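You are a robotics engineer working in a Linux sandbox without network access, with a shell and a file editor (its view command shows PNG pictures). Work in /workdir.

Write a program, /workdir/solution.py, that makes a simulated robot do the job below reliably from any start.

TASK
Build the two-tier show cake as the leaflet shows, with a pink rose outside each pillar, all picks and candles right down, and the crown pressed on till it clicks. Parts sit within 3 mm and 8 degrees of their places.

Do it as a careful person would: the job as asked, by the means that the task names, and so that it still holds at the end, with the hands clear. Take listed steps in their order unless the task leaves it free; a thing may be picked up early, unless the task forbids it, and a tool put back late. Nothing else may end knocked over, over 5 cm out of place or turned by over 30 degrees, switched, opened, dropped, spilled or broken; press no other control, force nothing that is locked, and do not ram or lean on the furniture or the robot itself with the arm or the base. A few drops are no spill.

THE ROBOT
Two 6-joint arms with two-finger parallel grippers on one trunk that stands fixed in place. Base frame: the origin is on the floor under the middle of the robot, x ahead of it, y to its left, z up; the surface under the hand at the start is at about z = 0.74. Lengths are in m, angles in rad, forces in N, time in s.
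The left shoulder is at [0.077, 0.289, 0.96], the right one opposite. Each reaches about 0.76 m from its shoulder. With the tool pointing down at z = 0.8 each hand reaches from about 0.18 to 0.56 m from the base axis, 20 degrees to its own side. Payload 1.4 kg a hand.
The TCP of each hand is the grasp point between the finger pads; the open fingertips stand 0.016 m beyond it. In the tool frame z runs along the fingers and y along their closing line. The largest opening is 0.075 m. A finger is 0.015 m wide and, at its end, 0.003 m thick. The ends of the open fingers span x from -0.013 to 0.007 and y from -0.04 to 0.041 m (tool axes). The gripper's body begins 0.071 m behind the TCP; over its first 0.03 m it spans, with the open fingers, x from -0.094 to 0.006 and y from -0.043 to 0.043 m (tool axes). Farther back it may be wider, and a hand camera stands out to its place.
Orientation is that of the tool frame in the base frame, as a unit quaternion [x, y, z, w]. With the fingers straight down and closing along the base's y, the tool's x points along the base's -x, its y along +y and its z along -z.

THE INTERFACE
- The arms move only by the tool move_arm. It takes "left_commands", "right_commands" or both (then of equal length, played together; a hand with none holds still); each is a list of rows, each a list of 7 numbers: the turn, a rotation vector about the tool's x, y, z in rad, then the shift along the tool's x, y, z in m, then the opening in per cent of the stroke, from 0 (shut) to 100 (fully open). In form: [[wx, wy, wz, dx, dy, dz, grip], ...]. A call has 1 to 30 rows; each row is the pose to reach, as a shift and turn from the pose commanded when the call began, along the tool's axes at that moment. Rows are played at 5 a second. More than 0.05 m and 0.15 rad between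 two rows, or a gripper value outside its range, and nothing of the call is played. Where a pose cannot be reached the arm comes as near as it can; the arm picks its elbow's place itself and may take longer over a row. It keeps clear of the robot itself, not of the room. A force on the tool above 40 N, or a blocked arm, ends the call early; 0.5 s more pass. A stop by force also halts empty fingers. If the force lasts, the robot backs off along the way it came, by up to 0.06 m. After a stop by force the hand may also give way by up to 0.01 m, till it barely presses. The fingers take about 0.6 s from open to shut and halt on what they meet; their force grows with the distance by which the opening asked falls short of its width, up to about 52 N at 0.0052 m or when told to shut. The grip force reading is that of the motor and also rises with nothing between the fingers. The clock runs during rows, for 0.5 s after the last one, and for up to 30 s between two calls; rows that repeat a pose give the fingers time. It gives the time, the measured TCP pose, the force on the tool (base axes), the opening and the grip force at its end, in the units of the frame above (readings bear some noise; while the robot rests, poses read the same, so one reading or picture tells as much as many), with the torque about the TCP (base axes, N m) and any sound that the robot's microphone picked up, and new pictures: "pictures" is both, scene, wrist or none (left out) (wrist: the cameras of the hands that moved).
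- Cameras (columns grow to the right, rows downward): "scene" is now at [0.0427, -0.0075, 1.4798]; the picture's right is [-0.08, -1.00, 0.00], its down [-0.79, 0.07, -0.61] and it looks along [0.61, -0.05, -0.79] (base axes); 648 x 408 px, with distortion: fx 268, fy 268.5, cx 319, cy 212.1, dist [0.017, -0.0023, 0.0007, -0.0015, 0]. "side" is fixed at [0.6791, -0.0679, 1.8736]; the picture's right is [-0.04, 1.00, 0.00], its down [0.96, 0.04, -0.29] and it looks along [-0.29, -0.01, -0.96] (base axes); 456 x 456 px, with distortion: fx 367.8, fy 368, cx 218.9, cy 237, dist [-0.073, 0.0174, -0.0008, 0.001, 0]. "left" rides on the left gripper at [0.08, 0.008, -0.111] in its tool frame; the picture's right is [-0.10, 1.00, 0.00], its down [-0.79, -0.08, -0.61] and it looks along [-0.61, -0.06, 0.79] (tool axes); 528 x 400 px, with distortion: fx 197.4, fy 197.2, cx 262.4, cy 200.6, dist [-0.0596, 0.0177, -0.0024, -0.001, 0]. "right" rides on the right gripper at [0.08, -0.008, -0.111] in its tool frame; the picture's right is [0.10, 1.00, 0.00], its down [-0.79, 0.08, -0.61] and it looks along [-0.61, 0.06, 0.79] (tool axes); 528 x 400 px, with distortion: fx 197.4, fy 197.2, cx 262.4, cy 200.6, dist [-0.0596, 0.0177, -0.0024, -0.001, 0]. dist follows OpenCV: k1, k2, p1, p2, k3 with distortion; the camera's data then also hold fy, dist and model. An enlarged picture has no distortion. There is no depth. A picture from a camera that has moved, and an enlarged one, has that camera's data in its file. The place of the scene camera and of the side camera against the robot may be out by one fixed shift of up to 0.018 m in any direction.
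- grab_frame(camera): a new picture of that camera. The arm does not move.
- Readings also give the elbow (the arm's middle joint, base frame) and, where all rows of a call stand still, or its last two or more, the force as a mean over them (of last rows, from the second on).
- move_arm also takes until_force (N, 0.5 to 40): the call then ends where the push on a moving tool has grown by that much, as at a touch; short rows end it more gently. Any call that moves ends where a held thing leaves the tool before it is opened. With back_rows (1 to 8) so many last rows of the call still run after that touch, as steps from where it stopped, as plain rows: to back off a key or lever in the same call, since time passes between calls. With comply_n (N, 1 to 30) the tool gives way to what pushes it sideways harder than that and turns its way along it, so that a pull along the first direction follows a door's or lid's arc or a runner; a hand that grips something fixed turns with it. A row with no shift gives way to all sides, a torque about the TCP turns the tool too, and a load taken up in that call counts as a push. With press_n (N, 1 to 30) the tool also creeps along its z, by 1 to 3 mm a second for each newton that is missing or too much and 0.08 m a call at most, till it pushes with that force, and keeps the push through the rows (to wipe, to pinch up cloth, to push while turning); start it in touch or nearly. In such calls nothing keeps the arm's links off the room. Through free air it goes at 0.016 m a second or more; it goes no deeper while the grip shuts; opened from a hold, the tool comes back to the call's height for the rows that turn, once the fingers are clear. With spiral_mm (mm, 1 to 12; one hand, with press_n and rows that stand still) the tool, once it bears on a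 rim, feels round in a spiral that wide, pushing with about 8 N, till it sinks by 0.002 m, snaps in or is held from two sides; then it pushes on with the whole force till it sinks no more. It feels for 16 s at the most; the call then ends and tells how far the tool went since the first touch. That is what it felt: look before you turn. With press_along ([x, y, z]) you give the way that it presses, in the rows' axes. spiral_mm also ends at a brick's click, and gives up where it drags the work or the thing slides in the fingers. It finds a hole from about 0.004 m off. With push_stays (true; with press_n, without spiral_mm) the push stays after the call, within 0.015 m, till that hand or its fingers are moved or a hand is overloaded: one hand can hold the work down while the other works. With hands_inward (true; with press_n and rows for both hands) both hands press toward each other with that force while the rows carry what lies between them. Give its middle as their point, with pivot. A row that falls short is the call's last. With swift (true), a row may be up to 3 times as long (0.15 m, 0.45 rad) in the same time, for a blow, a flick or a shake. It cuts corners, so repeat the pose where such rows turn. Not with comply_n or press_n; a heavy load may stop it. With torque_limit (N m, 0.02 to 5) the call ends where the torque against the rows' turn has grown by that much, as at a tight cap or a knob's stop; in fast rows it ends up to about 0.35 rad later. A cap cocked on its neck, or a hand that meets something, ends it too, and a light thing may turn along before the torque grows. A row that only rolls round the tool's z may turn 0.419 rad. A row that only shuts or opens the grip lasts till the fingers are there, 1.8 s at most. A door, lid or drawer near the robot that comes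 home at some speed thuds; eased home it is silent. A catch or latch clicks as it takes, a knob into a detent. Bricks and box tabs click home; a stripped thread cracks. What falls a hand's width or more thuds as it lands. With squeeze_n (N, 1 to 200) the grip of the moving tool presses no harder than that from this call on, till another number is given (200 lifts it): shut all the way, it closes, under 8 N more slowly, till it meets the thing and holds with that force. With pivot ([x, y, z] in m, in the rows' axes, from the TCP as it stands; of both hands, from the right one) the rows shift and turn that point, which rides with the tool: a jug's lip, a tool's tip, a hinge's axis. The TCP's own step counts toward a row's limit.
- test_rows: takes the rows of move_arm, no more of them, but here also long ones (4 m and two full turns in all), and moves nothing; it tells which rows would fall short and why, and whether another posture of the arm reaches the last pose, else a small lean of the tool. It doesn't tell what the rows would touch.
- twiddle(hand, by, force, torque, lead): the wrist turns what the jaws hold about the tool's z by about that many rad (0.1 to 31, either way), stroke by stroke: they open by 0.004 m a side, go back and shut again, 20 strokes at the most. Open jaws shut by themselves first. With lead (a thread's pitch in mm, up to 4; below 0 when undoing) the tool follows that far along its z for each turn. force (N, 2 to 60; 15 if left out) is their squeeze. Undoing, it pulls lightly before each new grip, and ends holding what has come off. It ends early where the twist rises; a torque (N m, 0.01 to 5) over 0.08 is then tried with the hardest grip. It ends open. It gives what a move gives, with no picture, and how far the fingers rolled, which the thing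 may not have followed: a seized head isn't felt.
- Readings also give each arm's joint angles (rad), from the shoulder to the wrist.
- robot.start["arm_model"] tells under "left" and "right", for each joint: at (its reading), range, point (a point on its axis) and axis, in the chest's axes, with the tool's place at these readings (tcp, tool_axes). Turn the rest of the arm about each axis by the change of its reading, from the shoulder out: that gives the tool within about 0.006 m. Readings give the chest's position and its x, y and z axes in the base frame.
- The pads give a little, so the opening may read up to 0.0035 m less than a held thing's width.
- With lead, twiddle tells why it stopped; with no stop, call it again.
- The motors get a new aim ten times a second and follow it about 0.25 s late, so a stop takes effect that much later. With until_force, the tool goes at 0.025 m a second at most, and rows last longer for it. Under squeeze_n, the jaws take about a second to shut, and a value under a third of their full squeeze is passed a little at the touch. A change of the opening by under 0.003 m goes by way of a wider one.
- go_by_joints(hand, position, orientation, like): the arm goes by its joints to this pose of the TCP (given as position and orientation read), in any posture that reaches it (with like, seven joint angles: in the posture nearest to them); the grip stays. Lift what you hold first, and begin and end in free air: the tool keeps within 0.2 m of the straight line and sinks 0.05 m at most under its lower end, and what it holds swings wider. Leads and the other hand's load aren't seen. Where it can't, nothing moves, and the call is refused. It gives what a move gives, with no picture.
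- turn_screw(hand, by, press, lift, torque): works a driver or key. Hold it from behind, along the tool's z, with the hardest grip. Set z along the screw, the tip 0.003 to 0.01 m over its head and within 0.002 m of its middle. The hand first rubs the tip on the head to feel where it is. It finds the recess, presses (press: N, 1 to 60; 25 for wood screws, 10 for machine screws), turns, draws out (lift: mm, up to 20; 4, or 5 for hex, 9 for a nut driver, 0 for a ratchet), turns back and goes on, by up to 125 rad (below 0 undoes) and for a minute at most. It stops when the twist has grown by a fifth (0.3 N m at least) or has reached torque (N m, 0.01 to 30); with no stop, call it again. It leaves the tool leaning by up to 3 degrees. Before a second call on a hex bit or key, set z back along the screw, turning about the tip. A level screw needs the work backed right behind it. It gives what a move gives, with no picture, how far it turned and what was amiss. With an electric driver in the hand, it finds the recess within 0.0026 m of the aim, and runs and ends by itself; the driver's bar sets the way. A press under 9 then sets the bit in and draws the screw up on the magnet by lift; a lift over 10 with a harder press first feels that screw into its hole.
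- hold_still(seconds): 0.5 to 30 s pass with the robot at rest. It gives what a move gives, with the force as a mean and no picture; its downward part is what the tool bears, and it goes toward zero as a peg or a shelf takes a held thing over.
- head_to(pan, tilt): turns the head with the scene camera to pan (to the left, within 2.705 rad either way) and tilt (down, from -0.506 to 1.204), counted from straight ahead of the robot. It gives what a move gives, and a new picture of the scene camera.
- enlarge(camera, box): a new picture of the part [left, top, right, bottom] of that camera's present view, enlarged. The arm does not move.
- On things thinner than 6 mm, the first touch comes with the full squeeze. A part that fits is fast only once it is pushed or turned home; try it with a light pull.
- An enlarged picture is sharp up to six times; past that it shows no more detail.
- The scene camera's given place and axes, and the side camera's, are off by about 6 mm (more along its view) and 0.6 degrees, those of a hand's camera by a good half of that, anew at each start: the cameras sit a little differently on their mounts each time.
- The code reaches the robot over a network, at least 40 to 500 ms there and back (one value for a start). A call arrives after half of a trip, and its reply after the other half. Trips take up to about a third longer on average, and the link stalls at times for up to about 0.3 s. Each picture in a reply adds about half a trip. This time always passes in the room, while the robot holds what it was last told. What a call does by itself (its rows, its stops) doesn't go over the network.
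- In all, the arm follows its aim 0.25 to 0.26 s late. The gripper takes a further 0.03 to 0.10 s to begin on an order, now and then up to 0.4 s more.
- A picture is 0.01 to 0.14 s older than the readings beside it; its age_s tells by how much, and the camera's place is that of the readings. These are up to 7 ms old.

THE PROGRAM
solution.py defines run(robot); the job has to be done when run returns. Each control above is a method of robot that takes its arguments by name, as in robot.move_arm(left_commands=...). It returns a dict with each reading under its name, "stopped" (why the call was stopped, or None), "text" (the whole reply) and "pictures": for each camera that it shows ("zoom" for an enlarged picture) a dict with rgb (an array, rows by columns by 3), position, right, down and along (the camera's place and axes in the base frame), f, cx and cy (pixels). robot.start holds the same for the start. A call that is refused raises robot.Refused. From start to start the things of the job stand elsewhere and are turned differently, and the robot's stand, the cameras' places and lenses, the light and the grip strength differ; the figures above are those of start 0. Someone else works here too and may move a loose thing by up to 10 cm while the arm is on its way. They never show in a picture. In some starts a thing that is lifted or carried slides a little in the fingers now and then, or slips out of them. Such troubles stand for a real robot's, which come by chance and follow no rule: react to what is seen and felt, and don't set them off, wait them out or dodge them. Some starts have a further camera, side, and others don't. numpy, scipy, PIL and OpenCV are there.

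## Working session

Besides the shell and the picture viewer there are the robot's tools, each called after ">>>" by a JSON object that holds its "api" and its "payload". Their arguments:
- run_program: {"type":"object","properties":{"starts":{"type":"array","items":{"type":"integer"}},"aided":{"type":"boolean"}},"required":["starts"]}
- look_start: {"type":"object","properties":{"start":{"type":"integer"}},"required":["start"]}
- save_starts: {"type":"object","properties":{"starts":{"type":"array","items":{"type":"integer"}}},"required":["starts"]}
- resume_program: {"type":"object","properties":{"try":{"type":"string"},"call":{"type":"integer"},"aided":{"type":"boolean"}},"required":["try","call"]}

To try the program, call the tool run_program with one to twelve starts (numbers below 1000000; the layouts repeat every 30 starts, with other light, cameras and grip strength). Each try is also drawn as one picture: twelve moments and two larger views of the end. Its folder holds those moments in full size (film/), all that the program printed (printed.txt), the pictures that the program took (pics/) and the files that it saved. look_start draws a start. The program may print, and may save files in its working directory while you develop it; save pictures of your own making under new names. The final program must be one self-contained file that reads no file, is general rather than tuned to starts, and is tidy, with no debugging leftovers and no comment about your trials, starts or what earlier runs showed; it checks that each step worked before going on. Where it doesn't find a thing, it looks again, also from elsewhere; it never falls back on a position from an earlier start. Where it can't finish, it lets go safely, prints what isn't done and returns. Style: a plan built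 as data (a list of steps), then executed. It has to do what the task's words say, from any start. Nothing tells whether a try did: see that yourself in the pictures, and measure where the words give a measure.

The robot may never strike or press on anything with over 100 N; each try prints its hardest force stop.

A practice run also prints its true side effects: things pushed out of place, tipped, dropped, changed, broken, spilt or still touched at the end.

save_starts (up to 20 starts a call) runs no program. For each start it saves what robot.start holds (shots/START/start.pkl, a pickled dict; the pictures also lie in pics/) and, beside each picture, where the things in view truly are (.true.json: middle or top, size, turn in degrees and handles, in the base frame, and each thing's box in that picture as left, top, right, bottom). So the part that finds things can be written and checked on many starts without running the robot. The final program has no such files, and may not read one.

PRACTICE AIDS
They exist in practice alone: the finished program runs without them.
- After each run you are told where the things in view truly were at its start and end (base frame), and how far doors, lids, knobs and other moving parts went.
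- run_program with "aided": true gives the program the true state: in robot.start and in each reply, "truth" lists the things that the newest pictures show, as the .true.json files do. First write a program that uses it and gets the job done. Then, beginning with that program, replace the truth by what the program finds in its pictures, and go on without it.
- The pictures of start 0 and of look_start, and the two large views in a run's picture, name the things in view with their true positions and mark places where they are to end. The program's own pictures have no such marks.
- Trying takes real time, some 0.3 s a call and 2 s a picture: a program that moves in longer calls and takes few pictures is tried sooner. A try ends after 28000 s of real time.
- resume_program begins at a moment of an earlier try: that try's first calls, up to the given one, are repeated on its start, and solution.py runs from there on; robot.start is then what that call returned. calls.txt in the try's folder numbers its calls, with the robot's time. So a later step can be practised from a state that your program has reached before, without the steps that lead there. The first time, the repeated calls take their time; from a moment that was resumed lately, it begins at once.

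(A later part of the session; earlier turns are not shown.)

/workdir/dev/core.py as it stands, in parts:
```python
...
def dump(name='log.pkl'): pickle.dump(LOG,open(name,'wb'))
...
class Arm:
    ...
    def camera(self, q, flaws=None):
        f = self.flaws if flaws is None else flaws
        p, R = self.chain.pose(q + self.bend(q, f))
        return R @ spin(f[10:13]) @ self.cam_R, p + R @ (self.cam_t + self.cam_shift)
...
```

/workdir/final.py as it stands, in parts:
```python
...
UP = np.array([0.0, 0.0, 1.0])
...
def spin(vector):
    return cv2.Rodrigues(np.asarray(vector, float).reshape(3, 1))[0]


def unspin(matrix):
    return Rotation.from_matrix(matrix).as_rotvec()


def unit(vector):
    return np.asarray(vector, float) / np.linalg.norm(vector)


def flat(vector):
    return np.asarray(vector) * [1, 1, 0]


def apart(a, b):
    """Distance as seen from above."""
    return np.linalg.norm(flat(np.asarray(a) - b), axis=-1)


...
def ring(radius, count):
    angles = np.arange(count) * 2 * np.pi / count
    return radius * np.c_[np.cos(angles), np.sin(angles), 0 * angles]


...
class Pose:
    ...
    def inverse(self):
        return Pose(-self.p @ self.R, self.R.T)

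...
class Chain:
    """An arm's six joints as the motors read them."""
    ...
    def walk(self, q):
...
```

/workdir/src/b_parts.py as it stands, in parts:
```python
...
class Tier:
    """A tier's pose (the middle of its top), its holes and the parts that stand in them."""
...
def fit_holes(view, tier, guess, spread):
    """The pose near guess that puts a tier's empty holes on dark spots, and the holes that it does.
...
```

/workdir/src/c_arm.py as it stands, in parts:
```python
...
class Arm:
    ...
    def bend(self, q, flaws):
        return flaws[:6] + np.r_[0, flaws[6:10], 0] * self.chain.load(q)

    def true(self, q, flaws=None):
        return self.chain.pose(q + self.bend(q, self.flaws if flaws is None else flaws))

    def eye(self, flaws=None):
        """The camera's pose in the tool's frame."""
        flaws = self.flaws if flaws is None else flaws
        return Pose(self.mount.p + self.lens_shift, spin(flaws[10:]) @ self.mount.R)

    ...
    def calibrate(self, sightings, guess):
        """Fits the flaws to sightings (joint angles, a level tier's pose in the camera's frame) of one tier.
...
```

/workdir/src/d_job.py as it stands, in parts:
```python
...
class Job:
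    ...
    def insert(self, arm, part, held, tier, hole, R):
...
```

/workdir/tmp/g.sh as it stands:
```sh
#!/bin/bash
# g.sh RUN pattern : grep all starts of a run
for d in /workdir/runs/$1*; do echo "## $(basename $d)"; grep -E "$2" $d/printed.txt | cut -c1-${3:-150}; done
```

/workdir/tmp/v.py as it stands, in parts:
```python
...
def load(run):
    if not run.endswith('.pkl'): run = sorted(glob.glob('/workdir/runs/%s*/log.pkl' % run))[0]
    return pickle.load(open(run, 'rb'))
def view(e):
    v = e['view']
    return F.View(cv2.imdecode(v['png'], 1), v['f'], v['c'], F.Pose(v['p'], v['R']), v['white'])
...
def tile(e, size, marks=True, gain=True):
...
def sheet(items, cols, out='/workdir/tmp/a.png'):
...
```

```bash
cd /workdir; grep -c truth runs/016_start*/calls.txt; head -3 runs/016_start0/calls.txt | cut -c1-200; tmp/g.sh 023 '\{|SLID|calibrated' 110 | grep -v "'pink rose': 3, 'yellow rose': 6, 'pillar': 3" | grep -v "'candle': 6, 'crown': 1"; grep -A32 'pink rose 6' runs/023_start16/printed.txt | cut -c1-130
```

```text
runs/016_start0/calls.txt:0
runs/016_start13/calls.txt:0
1 4.2 s move_arm
2 8.4 s move_arm
3 9.6 s head_to
## 023_start10
left calibrated 9 True [0.4 0.3 0.7 0.9 1.5 1.3 1.7 1.1 1.7] [ 0.04 -0.68 -0.93 -3.07 -0.54  1.56] [1.19 1.89 
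right calibrated 9 True [1.1 0.9 1.4 0.9 1.8 0.6 1.8 1.5 1.8] [-0.2  -1.56  0.27 -0.06  1.3   3.5 ] [1.41 2.07
## 023_start11
left calibrated 9 True [0.8 0.9 0.9 1.3 1.6 1.  1.1 1.1 1.5] [ 0.34 -0.94  0.02  2.43  1.48  0.61] [1.17 2.35 
right calibrated 9 True [0.6 1.4 1.4 0.5 2.1 1.1 2.2 2.  2.6] [ 0.66 -1.66 -0.22 -2.78  5.1   1.89] [1.89 1.63
## 023_start12
left calibrated 9 True [1.  0.8 1.2 1.3 1.8 1.3 2.  1.9 2.1] [-0.39 -1.16 -0.22 -0.29 -0.87 -0.51] [1.46 1.62 
right calibrated 9 True [0.8 0.8 1.4 0.7 1.2 0.7 1.1 1.  1.5] [ 0.49 -1.35 -0.32 -2.9  -0.71  1.72] [1.09 2.73
{'pink rose': 2, 'yellow rose': 6, 'pillar': 3}
## 023_start14
left calibrated 9 True [1.3 0.9 0.7 1.3 1.8 1.3 2.2 2.1 2.2] [-1.01 -0.48 -0.16  2.29 -3.21  0.3 ] [0.95 2.06 
right calibrated 9 True [0.8 0.9 0.9 0.6 1.8 0.7 1.2 1.3 1.3] [ 0.27 -1.12 -0.54 -2.68  0.79 -3.38] [1.09 1.62
{'pink rose': 2, 'yellow rose': 6, 'pillar': 3}
## 023_start15
left calibrated 9 True [0.8 1.2 1.1 1.3 2.  1.3 2.2 1.8 2.3] [ 0.06 -1.24 -0.04 -2.12  0.66 -2.18] [1.38 1.5  
right calibrated 9 True [0.6 0.5 1.3 0.8 1.9 0.9 1.7 1.4 1.9] [ 1.01 -1.88  0.13 -5.28 -0.97 -0.1 ] [1.76 1.16
## 023_start16
left calibrated 9 True [1.7 1.4 0.8 1.4 1.8 1.3 1.7 1.1 1.6] [-0.75 -1.31  1.34  5.39  0.78 -0.3 ] [1.27 2.48 
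right calibrated 9 True [1.2 0.6 1.5 1.1 1.9 1.2 2.3 1.8 1.9] [ 0.41 -1.25  0.23  0.37 -0.32 -2.9 ] [1.44 1.64
   held 0.62 0.73 moved [ 0.5 -0.6  1.1] [-0.2  0.6] SLID [ 6.6 -1.2  0.6] [-0.7 -5.1] * tilt 9.6 err [-18.1  
## 023_start17
left calibrated 9 True [1.7 0.8 0.9 1.4 1.8 1.2 1.7 1.5 1.7] [ 0.3  -1.25 -0.36 -0.42  1.8   2.  ] [1.24 2.25 
right calibrated 9 True [0.7 0.8 1.1 0.7 1.4 0.5 0.5 0.7 0.8] [ 1.17 -1.17 -0.94 -3.13  1.48 -4.17] [1.04 3.04
## 023_start2
left calibrated 9 True [1.5 1.  0.4 1.2 2.1 1.2 2.1 2.1 1.8] [-0.37 -0.88  0.81  4.94 -0.63 -2.43] [1.21 2.42 
right calibrated 9 True [1.3 1.  1.3 0.8 2.1 1.7 2.8 2.6 2.6] [-0.51 -1.66  0.52  0.2  -0.06 -3.97] [1.86 1.66
## 023_start3
left calibrated 9 True [1.1 1.  0.8 1.5 2.  1.1 2.  1.9 2.2] [-0.12 -1.18  0.08  2.4   0.62  1.9 ] [1.3  2.48 
right calibrated 9 True [0.8 0.6 1.3 1.  1.6 1.  2.1 1.6 1.8] [ 0.28 -1.3   0.    0.06 -0.47 -1.08] [1.38 2.13
{'pink rose': 2, 'yellow rose': 6, 'pillar': 3}
## 023_start5
left calibrated 9 True [1.1 1.  0.8 1.1 1.5 1.4 2.  2.  2.3] [ 0.16 -1.41 -0.18 -2.97  2.48 -2.77] [1.15 2.12 
right calibrated 9 True [0.8 1.3 1.6 0.8 1.8 1.1 1.6 2.3 2.5] [ 0.61 -1.37 -0.41 -2.62  3.23  2.42] [1.44 1.92
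## 023_start8
left calibrated 9 True [0.8 1.  1.  1.5 1.8 1.5 2.1 2.  2.1] [ 0.3  -1.34  0.07 -1.59  0.7  -1.88] [1.56 1.67 
right calibrated 9 True [1.3 1.5 1.7 1.1 2.3 1.4 2.8 2.2 3. ] [-0.37 -1.67  0.21 -0.87  0.79  4.15] [1.91 1.31
## 023_start9
left calibrated 9 True [0.9 1.  0.8 1.5 1.9 1.3 2.  2.  2.3] [ 0.21 -1.32 -0.07  1.54  2.72 -3.36] [1.48 2.3  
right calibrated 9 True [0.9 0.5 1.1 0.7 1.7 0.9 1.9 1.4 2.3] [ 1.12 -1.28 -0.27 -2.95  0.38 -0.36] [1.24 1.5 
{'pink rose': 2, 'yellow rose': 6, 'pillar': 3}
pink rose 6 [0.4393 0.3397 0.748 ] t 202.6 147
   plan 3.4 [ 28. -30.   0.]
   above 0.89 [0.4384 0.3388 0.7483] [-0.9 -0.9  0.3]
   at 0.93 [ 0.2 -0.9  0.7] z 1.0 err [ -0.6  -1.2 -19.4]
   at 0.94 [-0.2 -0.2  0.4] z 1.4 err [ 0.2 -0.5  0.7]
   width 0.0288
   tier [3, 4, 5, 6, 7, 8] 9 [11.3 -6.   3.6] 1.0 0.8089
   held 0.53 0.61 moved [ 0.2 -1.   1.3] [-0.5  0.6] - tilt 3.7 err [-13.2  -0.1 -37.7]
   held 0.69 0.78 moved [-0.3 -0.6  1. ] [-0.2  1.2] - tilt 1.9 err [1.2 0.2 6. ]
   held 0.62 0.73 moved [ 0.5 -0.6  1.1] [-0.2  0.6] SLID [ 6.6 -1.2  0.6] [-0.7 -5.1] * tilt 9.6 err [-18.1   1.4  -9.5]
   held 0.72 0.74 moved [ 0.1  0.2 -0.1] [0.3 0.1] * tilt 9.4 err [ -5.2   1.7 -12.5]
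   held 0.72 0.74 moved [-0.   0.1 -0.1] [0.2 0.1] * tilt 9.1 err [-3.3  1.1 -9.2]
   held 0.7 0.72 moved [ 0.7  0.  -0.1] [ 0.2 -0.4] - tilt 9.1 err [-2.  -0.4 -5.4]
   depth 3.6 [ 0.4 -0.3] then 4.2 full 7.9 off [25.5 -2.1]
   BLOCKED
   held 0.5 0.54 moved [-0.9 -1.5  0.2] [-0.8  0.5] * tilt 9.8 err [ -7.5   2.2 -19.4]
   held 0.46 0.53 moved [-0.6 -1.4  0.1] [-0.7  0.3] - tilt 8.1 err [-0.4  0.1 -6.3]
   depth 9.1 [-2.4  0.4] full 19.3 off [7.8 0.9]
   BLOCKED
   held 0.41 0.5 moved [ 2.3 -0.4  1.3] [-0.1 -0.6] - tilt 9.9 err [ -7.8  -1.2 -19.7]
   held 0.4 0.47 moved [ 1.9 -0.4  1.3] [-0.2 -0.3] - tilt 7.9 err [ 0.4 -0.7 -4.9]
   held 0.35 0.36 moved [ 1.6 -0.3  1.2] [-0.1 -0.2] - tilt 7.7 err [ 0.9  0.1 -3.1]
   held 0.33 0.4 moved [ 1.6 -0.3  1.2] [-0.1 -0.2] - tilt 8.1 err [-0.8 -0.4 -2.1]
   depth 6.9 [-0.4 -0.1] full 24.6 off [ 2.8 -0.4]
   pressed 3 0.5
   seated 0.48 [0.3 2.  4.3]
pink rose 3 [0.3816 0.3353 0.748 ] t 270.9 198
   plan 4.4 [ 40. -30.  30.]
   above 0.9 [0.3823 0.3315 0.7492] [ 0.6 -3.7  1.2]
   at 0.91 [-0.5 -0.4  1.5] z 2.7 err [ -1.4  -0.  -18.2]
   at 0.89 [-0.2 -0.   0.6] z 3.3 err [-1.  -0.7  0.5]
   width 0.0283
   tier [3, 4, 5, 7, 8, 9] 8 [-11.4   8.3  -1.6] 0.86 0.8073
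```

```bash
cd /workdir; python3 - <<'E'
import sys; sys.path.insert(0,'tmp')
from v import *
items=[]
for s in (3,9,12,14):
    L=load('023_start%d'%s)
    for e in [e for e in L if e['tag']=='look_down'][:2]:
        lab,img=tile(e,370); items.append(('%d %s'%(s,lab),img))
sheet(items,4)
E
```

```text
(no output)
```

View /workdir/tmp/a.png

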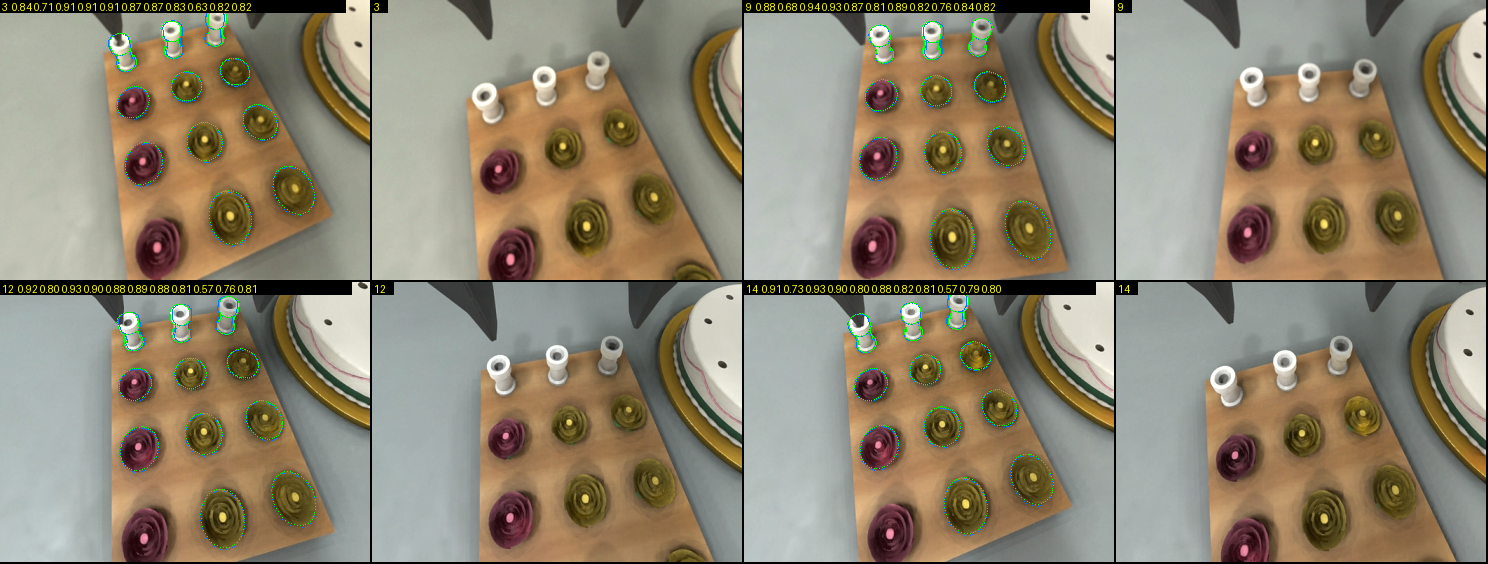

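```bash
cd /workdir; cat > tmp/cal1.py <<'E'
import sys; sys.path.insert(0,'tmp')
from v import *
import zlib
def state(L,k=-1):
    S=[e for e in L if e['tag']=='state']; return pickle.loads(zlib.decompress(S[k]['state']))
def lower(): return F.Tier("lower tier", np.vstack([F.ring(0.042, 3), F.ring(0.085, 9)]), [0.0059] * 3 + [0.0044] * 9, 2*np.pi/3,0.105,F.TABLE+0.066)
def getpose(o): return F.Pose(o[2]['p'],o[2]['R'])
if __name__=='__main__':
  for s in sys.argv[1:]:
    L=load('023_start%s'%s); t=lower()
    S=[e for e in L if e['tag']=='state']; st=pickle.loads(zlib.decompress([e for e in S if e['step']==2][0]['state']))
    P=getpose(st[2]['lower'][2]['pose']); print('start',s,P.p)
    for e in L:
        if e['tag'] in('check_tier',) and e['hand']=='left':
            v=view(e); p,seen=F.fit_holes(v,t,P,[0.01,0.01,0.002,0.01,0.01,0.02])
            p,seen=F.fit_holes(v,t,p,[0.05]*3+[0.2]*3)
            out=F.unit(F.flat(P.p-v.camera.p)); A=np.array([out,np.cross(F.UP,out),F.UP])
            print(e['n'],len(seen),'q',np.degrees(e['q']).round(0),'d',(A@(p.p-P.p)*1e3).round(1),'rot',np.degrees(A@F.unspin(p.R@P.R.T)).round(1),'camz',v.camera.p[2].round(3))
    print([np.degrees(q).round(0) for q,_,_ in [e for e in L if e['tag']=='cal'][0]['sightings']] if s=='2' else '')
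E
python3 tmp/cal1.py 2 16 8; python3 tmp/v.py 023_start16 'check_tier|line_up|enter' 6 250 12 30
```

```text
start 2 [0.4827 0.0247 0.806 ]
78 9 q [33. 52. 44. 52. 91.  3.] d [5.1 0.5 0.8] rot [-0.3  0.2  0. ] camz 0.976
100 8 q [40. 38. 70. 37. 90.  2.] d [ 0.8 -1.5  0.4] rot [-0.1  0.1  0.1] camz 0.97
122 9 q [33. 28. 85. 33. 90.  2.] d [ 0.5 -0.7 -0.4] rot [-0.2  0.1  0. ] camz 0.972
146 5 q [31. 61. 34. 51. 91.  3.] d [10.1  6.2  1.9] rot [-0.4  0.   0. ] camz 0.942
[array([34., 33., 78., 59., 90., -0.]), array([35., 30., 92., 34., 90.,  0.]), array([ 37.,  28.,  95.,  33., 103.,  36.]), array([ 34.,  28.,  94.,  33.,  78., -31.]), array([ 35.,  28., 102.,  -1.,  90.,   2.]), array([35., 22., 92., 25., 90.,  3.]), array([ 36., -11., 135.,  20.,  91.,   3.]), array([ 12.,   8., 115.,  12.,  91.,   2.]), array([ 12.,  -8., 127.,  30.,  91.,   3.])]
start 16 [0.4703 0.0135 0.806 ]
77 9 q [35. 46. 57. 42. 89.  0.] d [ 4.5  0.5 -0.1] rot [-0.3  0.3 -0.2] camz 0.974
103 8 q [42. 37. 70. 37. 89.  0.] d [ 1.9 -0.8 -0.4] rot [-0.2  0.2  0. ] camz 0.974
129 9 q [35. 31. 79. 39. 89.  0.] d [ 1.8 -0.4 -0.7] rot [-0.1  0.2 -0.2] camz 0.984
158 6 q [33. 61. 37. 49. 89.  0.] d [11.2  9.   3. ] rot [-0.5 -0.  -0.5] camz 0.941
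209 6 q [ 52.  33.  84.  18. 111.  28.] d [1.1 0.7 1.2] rot [-0.2  0.3  0.1] camz 0.932
235 6 q [ 32.  19. 103.  21.  89.   0.] d [ 0.1 -0.4 -0.1] rot [ 0.   0.1 -0.2] camz 0.953
263 3 q [39. 57. 39. 47. 89.  0.] d [11.  -4.2  2.6] rot [1.8 0.4 1.2] camz 0.956

start 8 [ 0.5087 -0.0195  0.806 ]
75 7 q [33. 58. 36. 55. 89.  2.] d [ 1.2  0.3 -0.2] rot [-0.2  0.2  0.3] camz 0.962
101 7 q [39. 51. 49. 53. 89.  2.] d [1.  0.4 0.5] rot [-0.2  0.1  0.3] camz 0.966
123 8 q [33. 44. 60. 53. 89.  2.] d [ 0.2  1.2 -0.4] rot [-0.1  0.2  0.3] camz 0.974
149 4 q [33. 62. 37. 43. 96. 11.] d [ 0.9  0.3 -0.1] rot [0.2 0.5 0.8] camz 0.925
173 7 q [ 48.  56.  46.  56. 110.  41.] d [2.3 0.9 1.2] rot [0.  0.2 0.4] camz 0.936
203 6 q [30. 32. 86. 35. 89.  2.] d [ 0.6 -0.3 -0.1] rot [-0.1  0.   0.2] camz 0.948
232 2 q [37. 64. 33. 44. 90.  2.] d [ 1.7 -2.5 -0.7] rot [-0.2  0.2  0.7] camz 0.925
258 3 q [43. 62. 35. 48. 96. 11.] d [  4.9  -0.1 -20.5] rot [-28.5 -29.1  -3.3] camz 0.931
290 2 q [27. 58. 43. 49. 89.  2.] d [ 1.4  0.  -0.9] rot [-0.2  0.   0.2] camz 0.934
314 3 q [26. 43. 67. 43. 89.  2.] d [ 0.8 -0.3 -1.2] rot [-0.1  0.2  0.2] camz 0.948
340 2 q [43. 36. 78. 38. 89.  2.] d [ 0.1 -1.3  1. ] rot [-0.1  0.1  0.3] camz 0.949
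368 1 q [37. 29. 89. 35. 89.  2.] d [ 1.1 -0.6  0. ] rot [-0.  0.  0.] camz 0.95

18
```

View /workdir/tmp/a.png

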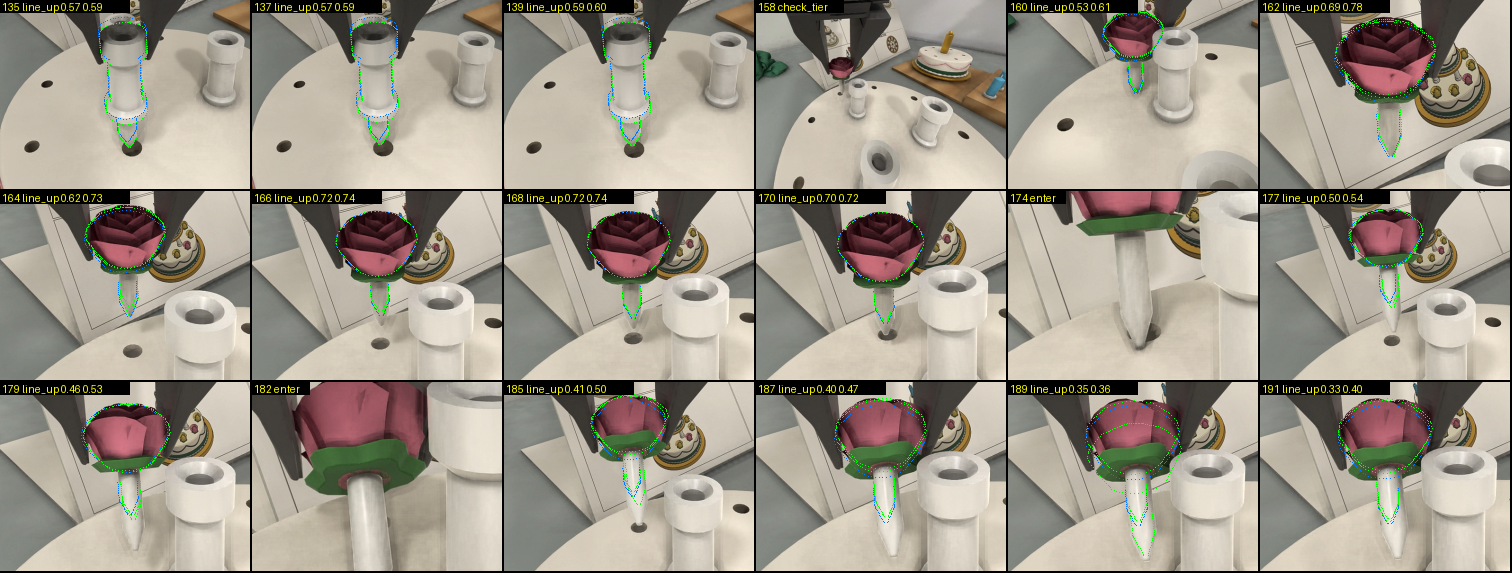

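```bash
cd /workdir; cat > tmp/cal2.py <<'E'
import sys; sys.path.insert(0,'tmp')
from cal1 import *
import json
def mkarm(st,hand):
    d=st[2]['arms'][1]; o=dict(d)[hand][2]
    a=object.__new__(F.Arm); a.hand=hand
    c=object.__new__(F.Chain); c.__dict__.update(o['chain'][2]); c.tool=getpose(c.tool); a.chain=c
    a.base=o['base']; a.flaws=o['flaws']; a.mount=getpose(o['mount']); a.lens_shift=o['lens_shift']; return a
def truth(s,name='lower cake tier'):
    T=json.load(open(sorted(glob.glob('/workdir/shots/%s/pics/*scene*.true.json'%s))[0]))
    T=T if isinstance(T,list) else T.get('things',T)
    return np.array([t for t in T if t['name']==name][0]['middle'])
D={}
if __name__=='__main__':
  for s in [2,3,5,8,9,10,11,12,14,15,16,17]:
    L=load('023_start%s'%s); t=lower()
    S=[e for e in L if e['tag']=='state']; st=pickle.loads(zlib.decompress([e for e in S if e['step']==2][0]['state']))
    P=getpose(st[2]['lower'][2]['pose']); a=mkarm(st,'left')
    sg=[(q,F.Pose(p,R)) for q,p,R in [e for e in L if e['tag']=='cal'][0]['sightings']]
    ex=[]
    for e in [e for e in L if e['tag']=='check_tier' and e['hand']=='left'][:6]:
        v=view(e); p,seen=F.fit_holes(v,t,P,[0.01,0.01,0.002,0.01,0.01,0.02]); p,seen=F.fit_holes(v,t,p,[0.05]*3+[0.2]*3)
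        if len(seen)>=5: ex.append((e['q'],v.camera.inverse()@p))
    T=truth(s); D[s]=dict(a=a,sg=sg,ex=ex,T=T,P=P,right=(mkarm(st,'right'),[(q,F.Pose(p,R)) for q,p,R in [e for e in L if e['tag']=='cal'][1]['sightings']]))
    for name,g in (('base',sg),('all ',sg+ex)):
        p,m=a.calibrate(g,P); print(s,name,'dist err',round((F.apart(p.p,a.base)-F.apart(T,a.base))*1e3,1),np.degrees(a.flaws[:6]).round(1),(a.flaws[6:10]*1e3).round(1),np.degrees(a.flaws[10:]).round(1),m.round(1))
  pickle.dump(D,open('tmp/cal.pkl','wb'))
E
python3 tmp/cal2.py
```

```text
Traceback (most recent call last):
  File "/workdir/tmp/cal2.py", line 24, in <module>
    T=truth(s); D[s]=dict(a=a,sg=sg,ex=ex,T=T,P=P,right=(mkarm(st,'right'),[(q,F.Pose(p,R)) for q,p,R in [e for e in L if e['tag']=='cal'][1]['sightings']]))
  File "/workdir/tmp/cal2.py", line 12, in truth
    return np.array([t for t in T if t['name']==name][0]['middle'])
                    ~~~~~~~~~~~~~~~~~~~~~~~~~~~~~~~~~~~~^^^^^^^^^^
KeyError: 'middle'
```

```bash
cd /workdir; head -c 600 $(ls shots/2/pics/*scene*.true.json | head -1)
```

```text
{"time_s": 0.0, "things": [{"name": "lower cake tier", "centre": [0.497, 0.01, 0.773], "size": [0.25, 0.25, 0.066], "yaw": -96.0, "tilt": 0, "foot_top_z": [0.74, 0.806], "box": [276, 165, 360, 244]}, {"name": "pink sugar rose", "centre": [0.368, 0.333, 0.774], "size": [0.03, 0.03, 0.052], "yaw": -96.0, "tilt": 0, "foot_top_z": [0.748, 0.8], "box": [187, 234, 200, 247]}, {"name": "yellow sugar rose", "centre": [0.362, 0.276, 0.774], "size": [0.03, 0.03, 0.052], "yaw": -96.0, "tilt": 0, "foot_top_z": [0.748, 0.799], "box": [209, 235, 222, 249]}, {"name": "yellow sugar rose", "centre": [0.357, 0.
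```

```bash
cd /workdir; sed -i "s/\['middle'\]/['centre']/" tmp/cal2.py; python3 tmp/cal2.py | cut -c1-170
```

```text
2 base dist err -20.1 [-0.9 -0.9  0.8  4.9 -0.6 -2.4] [1.2 2.4 2.7 0.3] [0.1 0.3 0.1] [1.5 1.  0.4 1.2 2.1 1.2 2.1 2.1 1.8]
2 all  dist err -10.0 [-0.9  2.1 -2.7  6.  -0.7 -2.4] [-0.4  3.7  3.4  0.4] [0.1 0.2 0.3] [2.  1.  0.7 1.6 1.6 1.1 4.1 3.5 3.5 1.1 1.4 1.  6.3]
3 base dist err -7.9 [-0.5 -1.2  0.1  2.4  0.6  1.9] [1.3 2.5 3.1 0.3] [-0.2  0.3  0.2] [1.1 1.  0.8 1.5 2.  1.1 2.  1.9 2.2]
3 all  dist err -4.0 [-0.5  0.2 -1.   2.7  0.6  2. ] [0.4 2.3 3.3 0.6] [-0.3  0.1  0.3] [1.2 1.2 0.7 1.7 1.9 1.1 1.8 2.3 2.6 3.6 1.2 1.  1.  1.5]
5 base dist err 10.9 [ 0.5 -1.4 -0.2 -3.   2.5 -2.8] [1.2 2.1 2.7 0.1] [-0.  -0.2 -0. ] [1.1 1.  0.8 1.1 1.5 1.4 2.  2.  2.3]
5 all  dist err 12.4 [ 0.5 -0.8 -0.8 -2.6  2.5 -2.8] [0.9 2.  3.1 0.2] [-0.  -0.3  0. ] [1.2 1.  0.9 1.4 1.  1.1 2.2 2.5 2.3 1.  1.1 0.5 1.5 0.3]
8 base dist err 5.9 [ 0.1 -1.3  0.1 -1.6  0.7 -1.9] [1.6 1.7 2.1 0.2] [ 0.2 -0.4 -0. ] [0.8 1.  1.  1.5 1.8 1.5 2.1 2.  2.1]
8 all  dist err 7.8 [ 0.1 -0.7 -0.5 -1.4  0.7 -1.9] [1.2 1.5 2.3 0.2] [ 0.2 -0.5  0. ] [0.8 1.  0.9 1.6 1.6 1.3 2.1 2.2 2.2 1.1 1.2 0.9 1.4 0.6]
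9 base dist err -7.1 [-0.5 -1.3 -0.1  1.5  2.7 -3.4] [1.5 2.3 3.4 0.2] [-0.3  0.5  0.1] [0.9 1.  0.8 1.5 1.9 1.3 2.  2.  2.3]
9 all  dist err -5.2 [-0.5 -0.7 -0.6  1.7  2.7 -3.3] [1.1 2.2 3.7 0.3] [-0.4  0.4  0.2] [1.  0.9 0.6 1.6 1.8 1.  2.  2.3 2.5 1.1 1.5 1.  1.4]
10 base dist err 15.5 [ 0.5 -0.7 -0.9 -3.1 -0.5  1.6] [1.2 1.9 2.5 0.2] [-0.2 -0.1  0.2] [0.4 0.3 0.7 0.9 1.5 1.3 1.7 1.1 1.7]
10 all  dist err 18.3 [ 0.5  0.1 -1.9 -2.8 -0.5  1.6] [0.8 2.  2.8 0.5] [-0.2 -0.1  0.4] [0.6 0.5 0.8 1.  1.1 1.  2.1 1.4 1.8 1.8 0.9 0.9 1.3 0.5]
11 base dist err -8.8 [-0.7 -1.   0.   2.4  1.5  0.6] [1.2 2.3 2.5 0.2] [-0.1 -0.1 -0. ] [0.8 0.9 0.9 1.3 1.6 1.  1.1 1.1 1.5]
11 all  dist err -6.3 [-0.7 -0.2 -0.5  2.6  1.5  0.6] [0.6 2.2 2.5 0.3] [-0.1 -0.1  0. ] [0.8 1.  0.8 1.4 1.7 0.9 1.1 1.3 1.7 1.4 1.  0.6 1.7 0.5]
12 base dist err 3.4 [-0.8 -1.1 -0.2 -0.3 -0.9 -0.5] [1.5 1.6 2.8 0.3] [-0.1  0.1  0. ] [1.  0.8 1.2 1.3 1.8 1.3 2.  1.9 2.1]
12 all  dist err 4.1 [-0.8 -0.9 -0.5 -0.2 -0.9 -0.5] [1.3 1.7 2.9 0.4] [-0.1  0.1  0.1] [1.  0.7 1.2 1.4 1.6 1.2 2.  2.1 2.2 1.1 0.9 0.9 2.1]
14 base dist err -5.5 [-1.6 -0.5 -0.2  2.3 -3.2  0.3] [1.  2.1 2.8 0.2] [ 0.  -0.2  0.1] [1.3 0.9 0.7 1.3 1.8 1.3 2.2 2.1 2.2]
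14 all  dist err -2.1 [-1.6  0.6 -1.4  2.7 -3.3  0.3] [0.3 2.5 2.9 0.2] [ 0.1 -0.3  0.2] [ 1.8  1.6  1.1  2.   1.4  1.2  2.4  2.4  2.3  2.5  1.3  1.2 11.   1.6]
15 base dist err 7.8 [-0.6 -1.2 -0.1 -2.1  0.7 -2.2] [1.4 1.5 2.4 0.1] [ 0.1 -0.2 -0. ] [0.8 1.2 1.1 1.3 2.  1.3 2.2 1.8 2.3]
15 all  dist err 9.2 [-0.6 -0.7 -0.4 -1.9  0.7 -2.2] [1.1 1.1 2.4 0.2] [ 0.1 -0.3  0. ] [1.  1.2 1.1 1.5 1.7 1.  2.3 2.1 2.4 1.3 0.7 0.7 1.6 0.8]
16 base dist err -25.6 [-1.1 -1.3  1.4  5.4  0.8 -0.3] [1.3 2.5 1.9 0.3] [-0.1  0.1  0.3] [1.6 1.4 0.8 1.4 1.8 1.3 1.7 1.1 1.6]
16 all  dist err -13.5 [-1.1  2.2 -2.9  6.7  0.8 -0. ] [-0.6  4.1  2.3  0.6] [-0.1 -0.1  0.8] [1.7 1.6 0.8 2.2 1.2 1.1 4.3 3.4 4.4 1.5 1.9 1.1 8.5 2.1 1.1]
17 base dist err 3.2 [-0.4 -1.2 -0.4 -0.4  1.8  2. ] [1.2 2.3 2.2 0.2] [ 0.1  0.2 -0.1] [1.7 0.8 0.9 1.4 1.8 1.2 1.7 1.5 1.7]
17 all  dist err 4.7 [-0.4 -0.8 -0.8 -0.3  1.8  2. ] [1.  2.1 2.1 0.4] [ 0.1  0.2 -0.1] [2.  0.7 0.8 1.5 1.5 1.  1.8 1.7 1.8 1.3 0.9 0.3 1.1 0.4]
```

```bash
cd /workdir; cat > tmp/cal3.py <<'E'
import sys; sys.path.insert(0,'tmp')
from cal1 import *
from scipy.optimize import least_squares
D=pickle.load(open('tmp/cal.pkl','rb')); UP=F.UP
def fit(a,sg,P,T,known=True):
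    n=len(sg)
    spread=np.r_[[0.03]*6,[0.001]*4,[0.005]*3,[0.001 if known else 0.02]*2,0.1,[0.02]*3,[0.002]*n]
    usual=np.r_[[0]*6,[0.0012]*3,[0]*(len(spread)-9)]
    g=np.r_[T[:2],0.806]
    def mis(y):
        x=usual+y*spread; t=F.Pose(g+[x[13],x[14],0],F.spin(UP*x[15])@P.R); er=[]
        for (q,seen),pl in zip(sg,x[19:]):
            pose=a.true(q+np.eye(6)[0]*pl,x[:13])@F.Pose(x[16:19])@a.eye(x[:13])@seen
            er+=[(pose.p-t.p)/0.0004,F.unspin(pose.R@t.R.T)/0.0015]
        return np.r_[np.ravel(er),y]
    f=least_squares(mis,np.zeros(len(spread)),method='lm',ftol=1e-5); x=usual+f.x*spread
    return x,np.sqrt((f.fun[:6*n].reshape(-1,6)**2).mean(1))
for s,d in D.items():
    for a,sg in ((d['a'],d['sg']+d['ex'][:4]),d['right']):
        x,m=fit(a,sg,d['P'],d['T'])
        print(s,a.hand[0],np.degrees(x[:6]).round(1),(x[6:10]*1e3).round(1),'shift',(x[16:19]*1e3).round(1),'tier',(x[13:15]*1e3).round(1),m.round(1))
a=D[2]['a']; t,ax,pt=a.chain.walk(D[2]['sg'][0][0]); print((t.inverse()@pt).round(4)); print((ax@t.R).round(2))
E
python3 tmp/cal3.py | cut -c1-190
```

```text
2 l [-1.6  2.5 -3.4  6.3 -0.7 -2.7] [-0.7  3.2  4.2  0.1] shift [ 2.6 -0.5  0.8] tier [-8.1  5.3] [2.4 1.1 1.  1.1 1.8 0.9 4.  3.6 3.7 1.  1.8 1.1 5.1]
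2 r [-0.2 -0.6  0.5 -0.1 -0.1 -4. ] [1.2 0.4 1.6 0.1] shift [ 1.1  0.1 -3.7] tier [-2.  -1.4] [1.1 0.9 0.9 0.7 1.7 1.6 2.7 2.6 2.4]
3 l [-0.8  1.  -1.   2.5  0.5  1.6] [-0.2  1.   2.1  0.1] shift [ 1.9 -1.2 -3.4] tier [-3.7  2.7] [0.8 1.  0.4 1.1 1.5 1.1 1.9 2.3 2.5 3.1 1.4 0.9 1. ]
3 r [-0.2 -0.6  0.3 -0.3 -0.5 -1.1] [0.9 0.7 1.8 0. ] shift [ 2.   0.1 -3.6] tier [-0.8 -0.5] [0.6 0.4 0.8 0.6 1.1 0.9 1.9 1.6 1.5]
5 l [ 1.7 -0.9  0.2 -2.8  2.6 -2.7] [ 1.  -0.1  2.1  0.1] shift [ 3.8  0.7 -3.5] tier [ 5.8 -3.8] [1.6 0.8 0.8 1.3 1.1 1.  1.9 2.5 2.  1.2 1.1 0.5 1.6]
5 r [ 1.7 -1.8  0.9 -3.   3.3  2.8] [1.8 0.1 1.4 0. ] shift [ 3.3 -1.2 -3.3] tier [4.6 2.7] [1.2 1.3 1.7 1.  1.5 1.1 1.7 2.4 2.2]
8 l [ 0.7 -0.7  0.3 -1.5  0.8 -1.8] [ 1.2 -0.4  1.4  0. ] shift [ 3.8  0.7 -3.1] tier [ 2.5 -1.8] [1.  0.7 0.4 0.7 1.2 1.1 1.9 2.3 1.7 1.3 1.2 0.8 1.2]
8 r [ 0.1 -1.5  1.2 -1.4  0.8  4. ] [ 1.8 -0.3  1.1  0.1] shift [ 1.9  0.4 -4.1] tier [1.7 1.1] [1.4 1.5 1.5 0.8 1.9 1.3 2.6 2.4 2.7]
9 l [ 0.8  0.3 -0.8  1.6  2.7 -3.4] [0.6 1.3 2.4 0. ] shift [ 0.8 -0.4 -3.2] tier [-4.   2.7] [0.6 0.8 0.3 1.1 1.3 1.  2.1 2.4 2.4 1.1 1.5 0.8 1.3]
9 r [ 0.8 -1.9  1.7 -3.7  0.4 -0.4] [ 1.6 -0.5  0.8  0.1] shift [ 2.4  0.2 -4.7] tier [5.4 3.5] [0.9 0.8 1.3 0.8 1.4 1.  1.9 1.7 2.1]
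10 l [ 0.6 -0.6 -0.5 -2.8 -0.5  1.3] [1.3 0.  2.2 0.3] shift [ 5.1 -0.5 -2.7] tier [ 8.6 -6. ] [1.3 0.9 0.8 1.4 1.2 1.  1.8 1.9 1.3 2.4 0.9 0.9 1.4]
10 r [ 0.3 -0.9  0.7 -0.4  1.3  3.4] [1.  0.5 1.4 0.1] shift [ 2.1  0.6 -3.9] tier [-0.5 -0.4] [0.7 0.9 0.8 0.6 1.1 0.5 1.5 1.6 1.5]
11 l [-0.3  0.5 -0.9  2.6  1.4  0.6] [0.2 1.5 2.3 0. ] shift [ 1.6 -0.2 -1.3] tier [-4.8  3.4] [0.6 1.  0.8 0.9 1.4 0.9 1.4 1.4 1.8 1.2 0.7 0.6 1.4]
11 r [ 2.4 -1.9  1.1 -3.3  5.1  2.1] [2.1 0.  1.4 0.1] shift [ 2.  -0.7 -3.7] tier [3.  2.1] [1.  1.4 1.4 0.8 1.7 1.2 2.2 2.1 2.3]
12 l [-0.3 -0.5  0.1 -0.4 -0.9 -0.6] [1.1 0.2 1.8 0.1] shift [ 2.  -0.2 -3.3] tier [ 1.1 -0.8] [1.1 0.6 0.7 1.5 1.2 1.  1.9 2.3 1.8 1.2 0.8 0.7 1.5]
12 r [ 0.2 -2.   1.3 -3.3 -0.7  1.5] [1.5 0.6 1.3 0.1] shift [ 4.1  0.4 -3.6] tier [5.2 3.4] [0.9 0.8 1.3 1.  0.6 0.4 1.4 0.5 1.4]
14 l [-2.3  0.9 -1.3  2.7 -3.4  0. ] [0.1 1.7 2.8 0.1] shift [ 2.3 -0.6 -1. ] tier [-2.7  1.9] [ 1.8  1.6  1.2  1.6  1.   1.2  2.4  2.4  2.1  2.4  1.4  1.3 11. ]
14 r [ 1.  -1.5  1.3 -3.6  0.8 -3.5] [ 1.3 -0.2  0.4  0.1] shift [ 1.2  0.5 -5. ] tier [4.3 2.9] [0.6 0.9 0.9 0.6 1.3 0.6 1.  1.5 1. ]
15 l [ 0.8 -0.6  0.5 -2.2  0.7 -2.1] [ 1.  -0.8  1.2  0.1] shift [ 3.2  0.5 -3.9] tier [ 3.7 -2.7] [1.2 1.2 0.5 1.3 1.3 0.8 2.  2.3 2.  1.3 0.7 0.7 1.3]
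15 r [ 0.9 -3.6  3.4 -6.4 -1.  -0. ] [ 2.9 -1.3  0.   0.2] shift [ 2.5 -0.3 -5.4] tier [9.7 5.8] [1.6 1.2 1.9 1.2 1.3 1.1 2.4 2.  2.1]
16 l [-1.8  2.8 -4.   7.3  0.7 -0.8] [-1.   3.3  4.5  0.1] shift [ 3.7 -1.9  2.3] tier [-9.9  7. ] [2.2 1.7 1.2 1.7 1.9 1.  4.2 3.2 4.8 1.5 2.4 1.4 6.5]
16 r [-0.2 -0.3  0.3  0.1 -0.3 -2.7] [ 0.9  0.3  1.1 -0. ] shift [ 2.  -0.7 -3.5] tier [-1.7 -1.2] [0.9 0.5 0.7 0.6 1.6 0.9 2.  1.9 1.7]
17 l [ 0.6 -0.4 -0.1 -0.5  1.8  2.1] [0.8 0.2 1.  0.1] shift [ 2.8  0.3 -3.7] tier [ 1.1 -0.7] [1.2 0.8 0.3 1.  0.9 0.9 1.5 1.9 1.5 1.2 0.7 0.6 0.9]
17 r [ 1.7 -1.8  0.7 -3.7  1.5 -4.2] [1.4 1.  1.1 0. ] shift [ 3.5 -0.3 -3.9] tier [5.5 3.2] [0.8 0.8 1.  0.6 0.5 0.6 1.2 0.8 1. ]
[[ 0.4027 -0.0023 -0.0833]
 [ 0.376  -0.0021 -0.1201]
 [ 0.1972 -0.0015 -0.3143]
 [-0.044  -0.0002 -0.2403]
 [-0.0834  0.0002 -0.1663]
 [-0.0439  0.     -0.131 ]]
[[ 0.17  0.    0.98]
 [ 0.01  1.   -0.  ]
 [ 0.01  1.   -0.  ]
 [ 0.01  1.   -0.  ]
 [-1.    0.01  0.  ]
 [ 0.   -0.   -1.  ]]
```

```bash
cd /workdir; cat > tmp/cal4.py <<'E'
import sys; sys.path.insert(0,'tmp')
from cal1 import *
from scipy.optimize import least_squares
D=pickle.load(open('tmp/cal.pkl','rb')); UP=F.UP
L=load('023_start16'); a=D[16]['a']
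for e in [e for e in L if e['tag']=='move'][4:90:12]:
    r=e['r']; q=np.array(r['left_joint angles'])[F.Chain.JOINTS]; p=a.chain.pose(q)
    print(np.degrees(q).round(0),((p.p-r['left_position'])*1e3).round(1),np.degrees(F.unspin(p.R@F.Rotation.from_quat(r['left_orientation']).as_matrix().T)).round(2), ((a.chain.walk(q)[2][2]-r['left_elbow'])*1e3).round(1))
def fk(a,q,tr):
    c=a.chain; turn,shift=np.eye(3),np.zeros(3)
    for k,(axis,point,angle) in enumerate(zip(c.axes,c.points,q-c.rest)):
        shift=shift+turn@tr[k]
        step=F.spin(axis*angle); shift,turn=shift+turn@(point-step@point),turn@step
    return F.Pose(shift+turn@tr[6],turn)@c.tool
def fit(a,sg,P,T,mode):
    n=len(sg); m={'none':0,'base':3,'gain':6,'baserot':2}.get(mode,3)
    spread=np.r_[[0.03]*6,[0.001]*4,[0.005]*3,[0.0005]*2,0.1,[0.002]*n,[0.02]*m]
    usual=np.r_[[0]*6,[0.0012]*3,[0]*(len(spread)-9)]
    g=np.r_[T[:2],0.806]
    def mis(y):
        x=usual+y*spread; t=F.Pose(g+[x[13],x[14],0],F.spin(UP*x[15])@P.R); er=[]; z=x[16+n:]
        tr=np.zeros((7,3))
        if mode=='base': tr[0]=z
        if mode[0]=='t': tr[int(mode[1])]=z
        for (q,seen),pl in zip(sg,x[16:16+n]):
            qq=q+np.eye(6)[0]*pl+a.bend(q,x[:13])+(z*(q-a.chain.rest) if mode=='gain' else 0)
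            pose=fk(a,qq,tr)@a.eye(x[:13])@seen
            er+=[(pose.p-t.p)/0.0004,F.unspin(pose.R@t.R.T)/0.0015]
        return np.r_[np.ravel(er),y]
    f=least_squares(mis,np.zeros(len(spread)),method='lm',ftol=1e-5); x=usual+f.x*spread
    return x,np.sqrt((f.fun[:6*n].reshape(-1,6)**2).mean(1)),2*f.cost,x[16+n:]
if __name__=='__main__':
  for s in (16,2,10):
    d=D[s]
    for mode in ('none','base','t1','t2','t3','t4','t6','gain'):
        x,m,c,z=fit(d['a'],d['sg']+d['ex'][:4],d['P'],d['T'],mode)
        print(s,mode,round(c),np.degrees(x[:6]).round(1),(x[6:10]*1e3).round(1),(z*1e3).round(1),m.round(1))
E
python3 tmp/cal4.py | cut -c1-190
```

```text
[ 39.  28.  95.  32. 102.  35.] [ 0.2  0.7 -0.1] [0.04 0.05 0.01] [-0.6  0.9  0.6]
[-35.  -9. 107.  75.  89. -35.] [ 0.  -0.   0.1] [0.09 0.04 0.14] [0.5 1.5 0.1]
[ 11.  33. 101.  12.  84.  -9.] [ 0.3 -0.   0.1] [0.03 0.03 0.11] [-2.7 -0.3 -1.1]
[36. 49. 65. 31. 90.  1.] [ 0.  -0.5  0.4] [ 0.05 -0.13 -0.02] [1.8 2.3 1.6]
[42. 39. 75. 31. 89.  0.] [-0.1 -0.3  0.4] [ 0.    0.09 -0.04] [ 1.7 -0.8  0.6]
[35. 31. 79. 39. 89.  0.] [-0.4 -0.  -0. ] [-0.02  0.09 -0.08] [-2.5  0.2  1.7]
[35. 34. 82. 34. 89.  0.] [-0.2  0.  -0.4] [ 0.15  0.06 -0.07] [ 0.   1.6 -1.4]
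[33. 52. 59. 31. 90.  1.] [ 0.1  0.6 -0.6] [ 0.07  0.07 -0.03] [-0.  -1.  -3.2]
16 none 1221 [-1.7  4.3 -5.1  6.9  0.8 -0. ] [-2.   4.4  2.9 -0. ] [] [2.5 2.  1.1 2.1 1.6 1.4 5.5 4.4 6.3 1.9 2.8 1.4 5.9]
16 base 668 [-0.7  0.3 -3.4  9.2  0.8 -0.3] [0.5 1.7 3.9 0.6] [ 18.1  -2.2 -14.5] [1.9 1.8 1.2 2.1 2.3 1.4 2.7 2.4 3.2 1.8 2.5 1.6 6.7]
16 t1 902 [-2.5  1.2 -4.   8.9  0.9 -0.9] [-0.1  2.2  4.   0.3] [  4.4 -11.9 -12.5] [2.3 2.2 1.  2.1 2.2 1.6 3.2 4.1 4.1 2.  3.3 1.6 6.2]
16 t2 1096 [-2.3 -0.2 -0.9  7.1  0.9 -0.9] [-1.8  4.4  3.4 -0.1] [ 12.4 -14.5  -7.9] [2.8 2.3 1.4 2.1 1.6 1.2 5.  4.  5.  2.4 3.2 1.7 5.2]
16 t3 1023 [-2.5  3.2  0.8  1.6  0.9 -0.8] [-1.   5.5  1.9  0.1] [-0.9 -9.  24.8] [1.9 2.5 1.2 2.2 1.6 1.5 4.8 4.3 5.1 0.8 2.7 1.  6.9]
16 t4 1128 [-2.5  3.7 -5.3  7.3  0.9 -0.9] [-1.6  5.2  4.8  0.1] [-4.3 -7.  -3.5] [3.  2.3 1.3 2.1 2.2 1.4 4.9 4.2 5.  1.9 3.  1.6 5.9]
16 t6 1176 [-1.8  3.8 -5.3  7.4  0.7 -0.8] [-1.7  4.6  4.7  0. ] [-0.9 -2.4 -3.3] [2.8 2.2 1.3 2.5 2.3 1.4 4.9 4.2 5.8 2.  2.9 1.6 5.6]
16 gain 1116 [-1.6  4.8 -4.5  6.6  0.8 -0.2] [-3.   3.4  2.8  0. ] [-32.9  -2.3  -8.8  -4.1  -0.6   0.5] [3.  2.1 1.2 2.2 2.  1.3 5.4 4.2 5.8 2.3 3.1 1.7 5.2]
2 none 854 [-1.6  3.5 -4.2  6.1 -0.7 -2.4] [-1.3  4.1  3.5  0. ] [] [2.6 1.3 0.9 1.5 1.9 1.2 4.7 4.1 4.7 1.4 2.2 1.  4.6]
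2 base 523 [-0.7  0.5 -2.9  7.8 -0.6 -2.6] [0.5 2.1 4.3 0.5] [ 14.9  -0.3 -10.4] [2.3 1.3 0.9 1.6 2.2 1.2 2.9 3.2 2.4 1.5 1.9 1.3 5.1]
2 t1 687 [-2.1  1.3 -3.4  7.5 -0.6 -3. ] [0.  2.6 4.4 0.3] [ 9.3 -0.2 -8.5] [2.6 1.5 0.9 1.5 2.1 1.3 3.2 4.3 3.3 1.5 2.6 1.3 4.6]
2 t2 796 [-2.  -0.2 -0.8  6.2 -0.6 -3. ] [-1.2  4.2  3.8 -0. ] [15.7  5.7 -3.1] [2.9 1.5 1.1 1.4 1.7 1.1 4.4 4.1 3.9 1.8 2.5 1.2 3.9]
2 t3 739 [-2.1  2.7  0.8  1.5 -0.6 -3. ] [-0.6  4.8  2.9  0.1] [ 6.3 -2.6 21.4] [2.2 1.6 1.1 1.6 1.6 1.2 4.3 4.4 3.9 0.9 2.1 1.  5.1]
2 t4 819 [-2.2  3.2 -4.4  6.3 -0.6 -3. ] [-1.1  4.6  4.4  0.1] [ 3.6 -4.7 -1.6] [3.  1.5 1.  1.4 1.9 1.2 4.4 4.1 3.9 1.5 2.3 1.1 4.5]
2 t6 846 [-1.6  3.2 -4.3  6.3 -0.7 -2.7] [-1.2  4.3  4.3  0.1] [-0.3 -0.9 -1.5] [2.9 1.4 0.9 1.7 2.1 1.2 4.4 4.1 4.5 1.5 2.2 1.1 4.4]
2 gain 773 [ 0.7  3.7 -4.   5.9 -0.6 -2.4] [-1.5  3.4  3.4 -0. ] [-32.8  -4.7  -5.3  -2.8  -2.4  -1.3] [2.8 1.4 0.9 1.6 2.  1.  4.7 4.  4.5 1.7 2.4 1.2 4.1]
10 none 809 [ 0.7 -2.8  0.9 -3.4 -0.5  1.7] [2.6 2.2 2.4 1.3] [] [0.7 0.8 1.7 1.8 1.8 1.4 2.8 1.5 2.1 5.8 2.8 1.7 2.4]
10 base 146 [ 0.3 -0.2 -1.9 -2.5 -0.5  1.6] [1.  1.9 2.9 0.5] [-16.2   7.7  -2.1] [0.7 0.5 0.7 0.9 1.2 1.  2.1 1.4 1.8 1.6 0.9 0.9 1.4]
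10 t1 221 [ 1.   0.1 -2.2 -2.6 -0.6  1.6] [0.8 2.1 3.  0.3] [-12.8  11.9  -1.2] [1.  0.8 1.3 0.7 1.3 1.1 2.2 2.3 2.  1.3 0.7 0.9 2. ]
10 t2 639 [ 1.1 -1.3 -1.  -3.  -0.5  1.5] [3.1 0.9 3.  1.1] [-6.3  8.7 -1.2] [0.7 0.6 1.5 1.5 1.5 1.3 4.2 2.2 3.  3.9 1.9 1.5 2.6]
10 t3 503 [ 0.6 -0.7 -1.7 -1.9 -0.5  1.6] [0.8 2.  3.4 0.9] [-7.7  4.5 -6.8] [1.  1.  1.7 1.5 3.3 1.1 2.  1.8 2.3 4.5 1.9 1.4 1.7]
10 t4 415 [ 0.8 -0.6  0.3 -3.3 -0.5  1.5] [ 1.4 -1.9  1.9  0. ] [-7.9  6.3  6.7] [2.2 1.4 1.9 1.6 2.6 1.3 1.7 3.  1.4 2.8 1.1 1.  1.5]
10 t6 443 [ 0.7 -1.5  0.5 -2.9 -0.5  1.4] [ 1.9 -0.8  2.2  0.4] [-7.6  0.2  3.4] [2.2 1.6 1.5 2.3 1.9 1.2 2.1 2.6 1.6 3.3 1.3 1.1 1.7]
10 gain 560 [ 0.7 -0.5  1.4 -2.5 -0.3  1.8] [-1.1  0.6  2.5  0.1] [  8.    9.2 -11.9  -4.8 -50.6  17.1] [0.7 0.9 1.7 2.6 1.2 0.9 2.6 2.2 2.3 4.3 1.9 1.  1.9]
```

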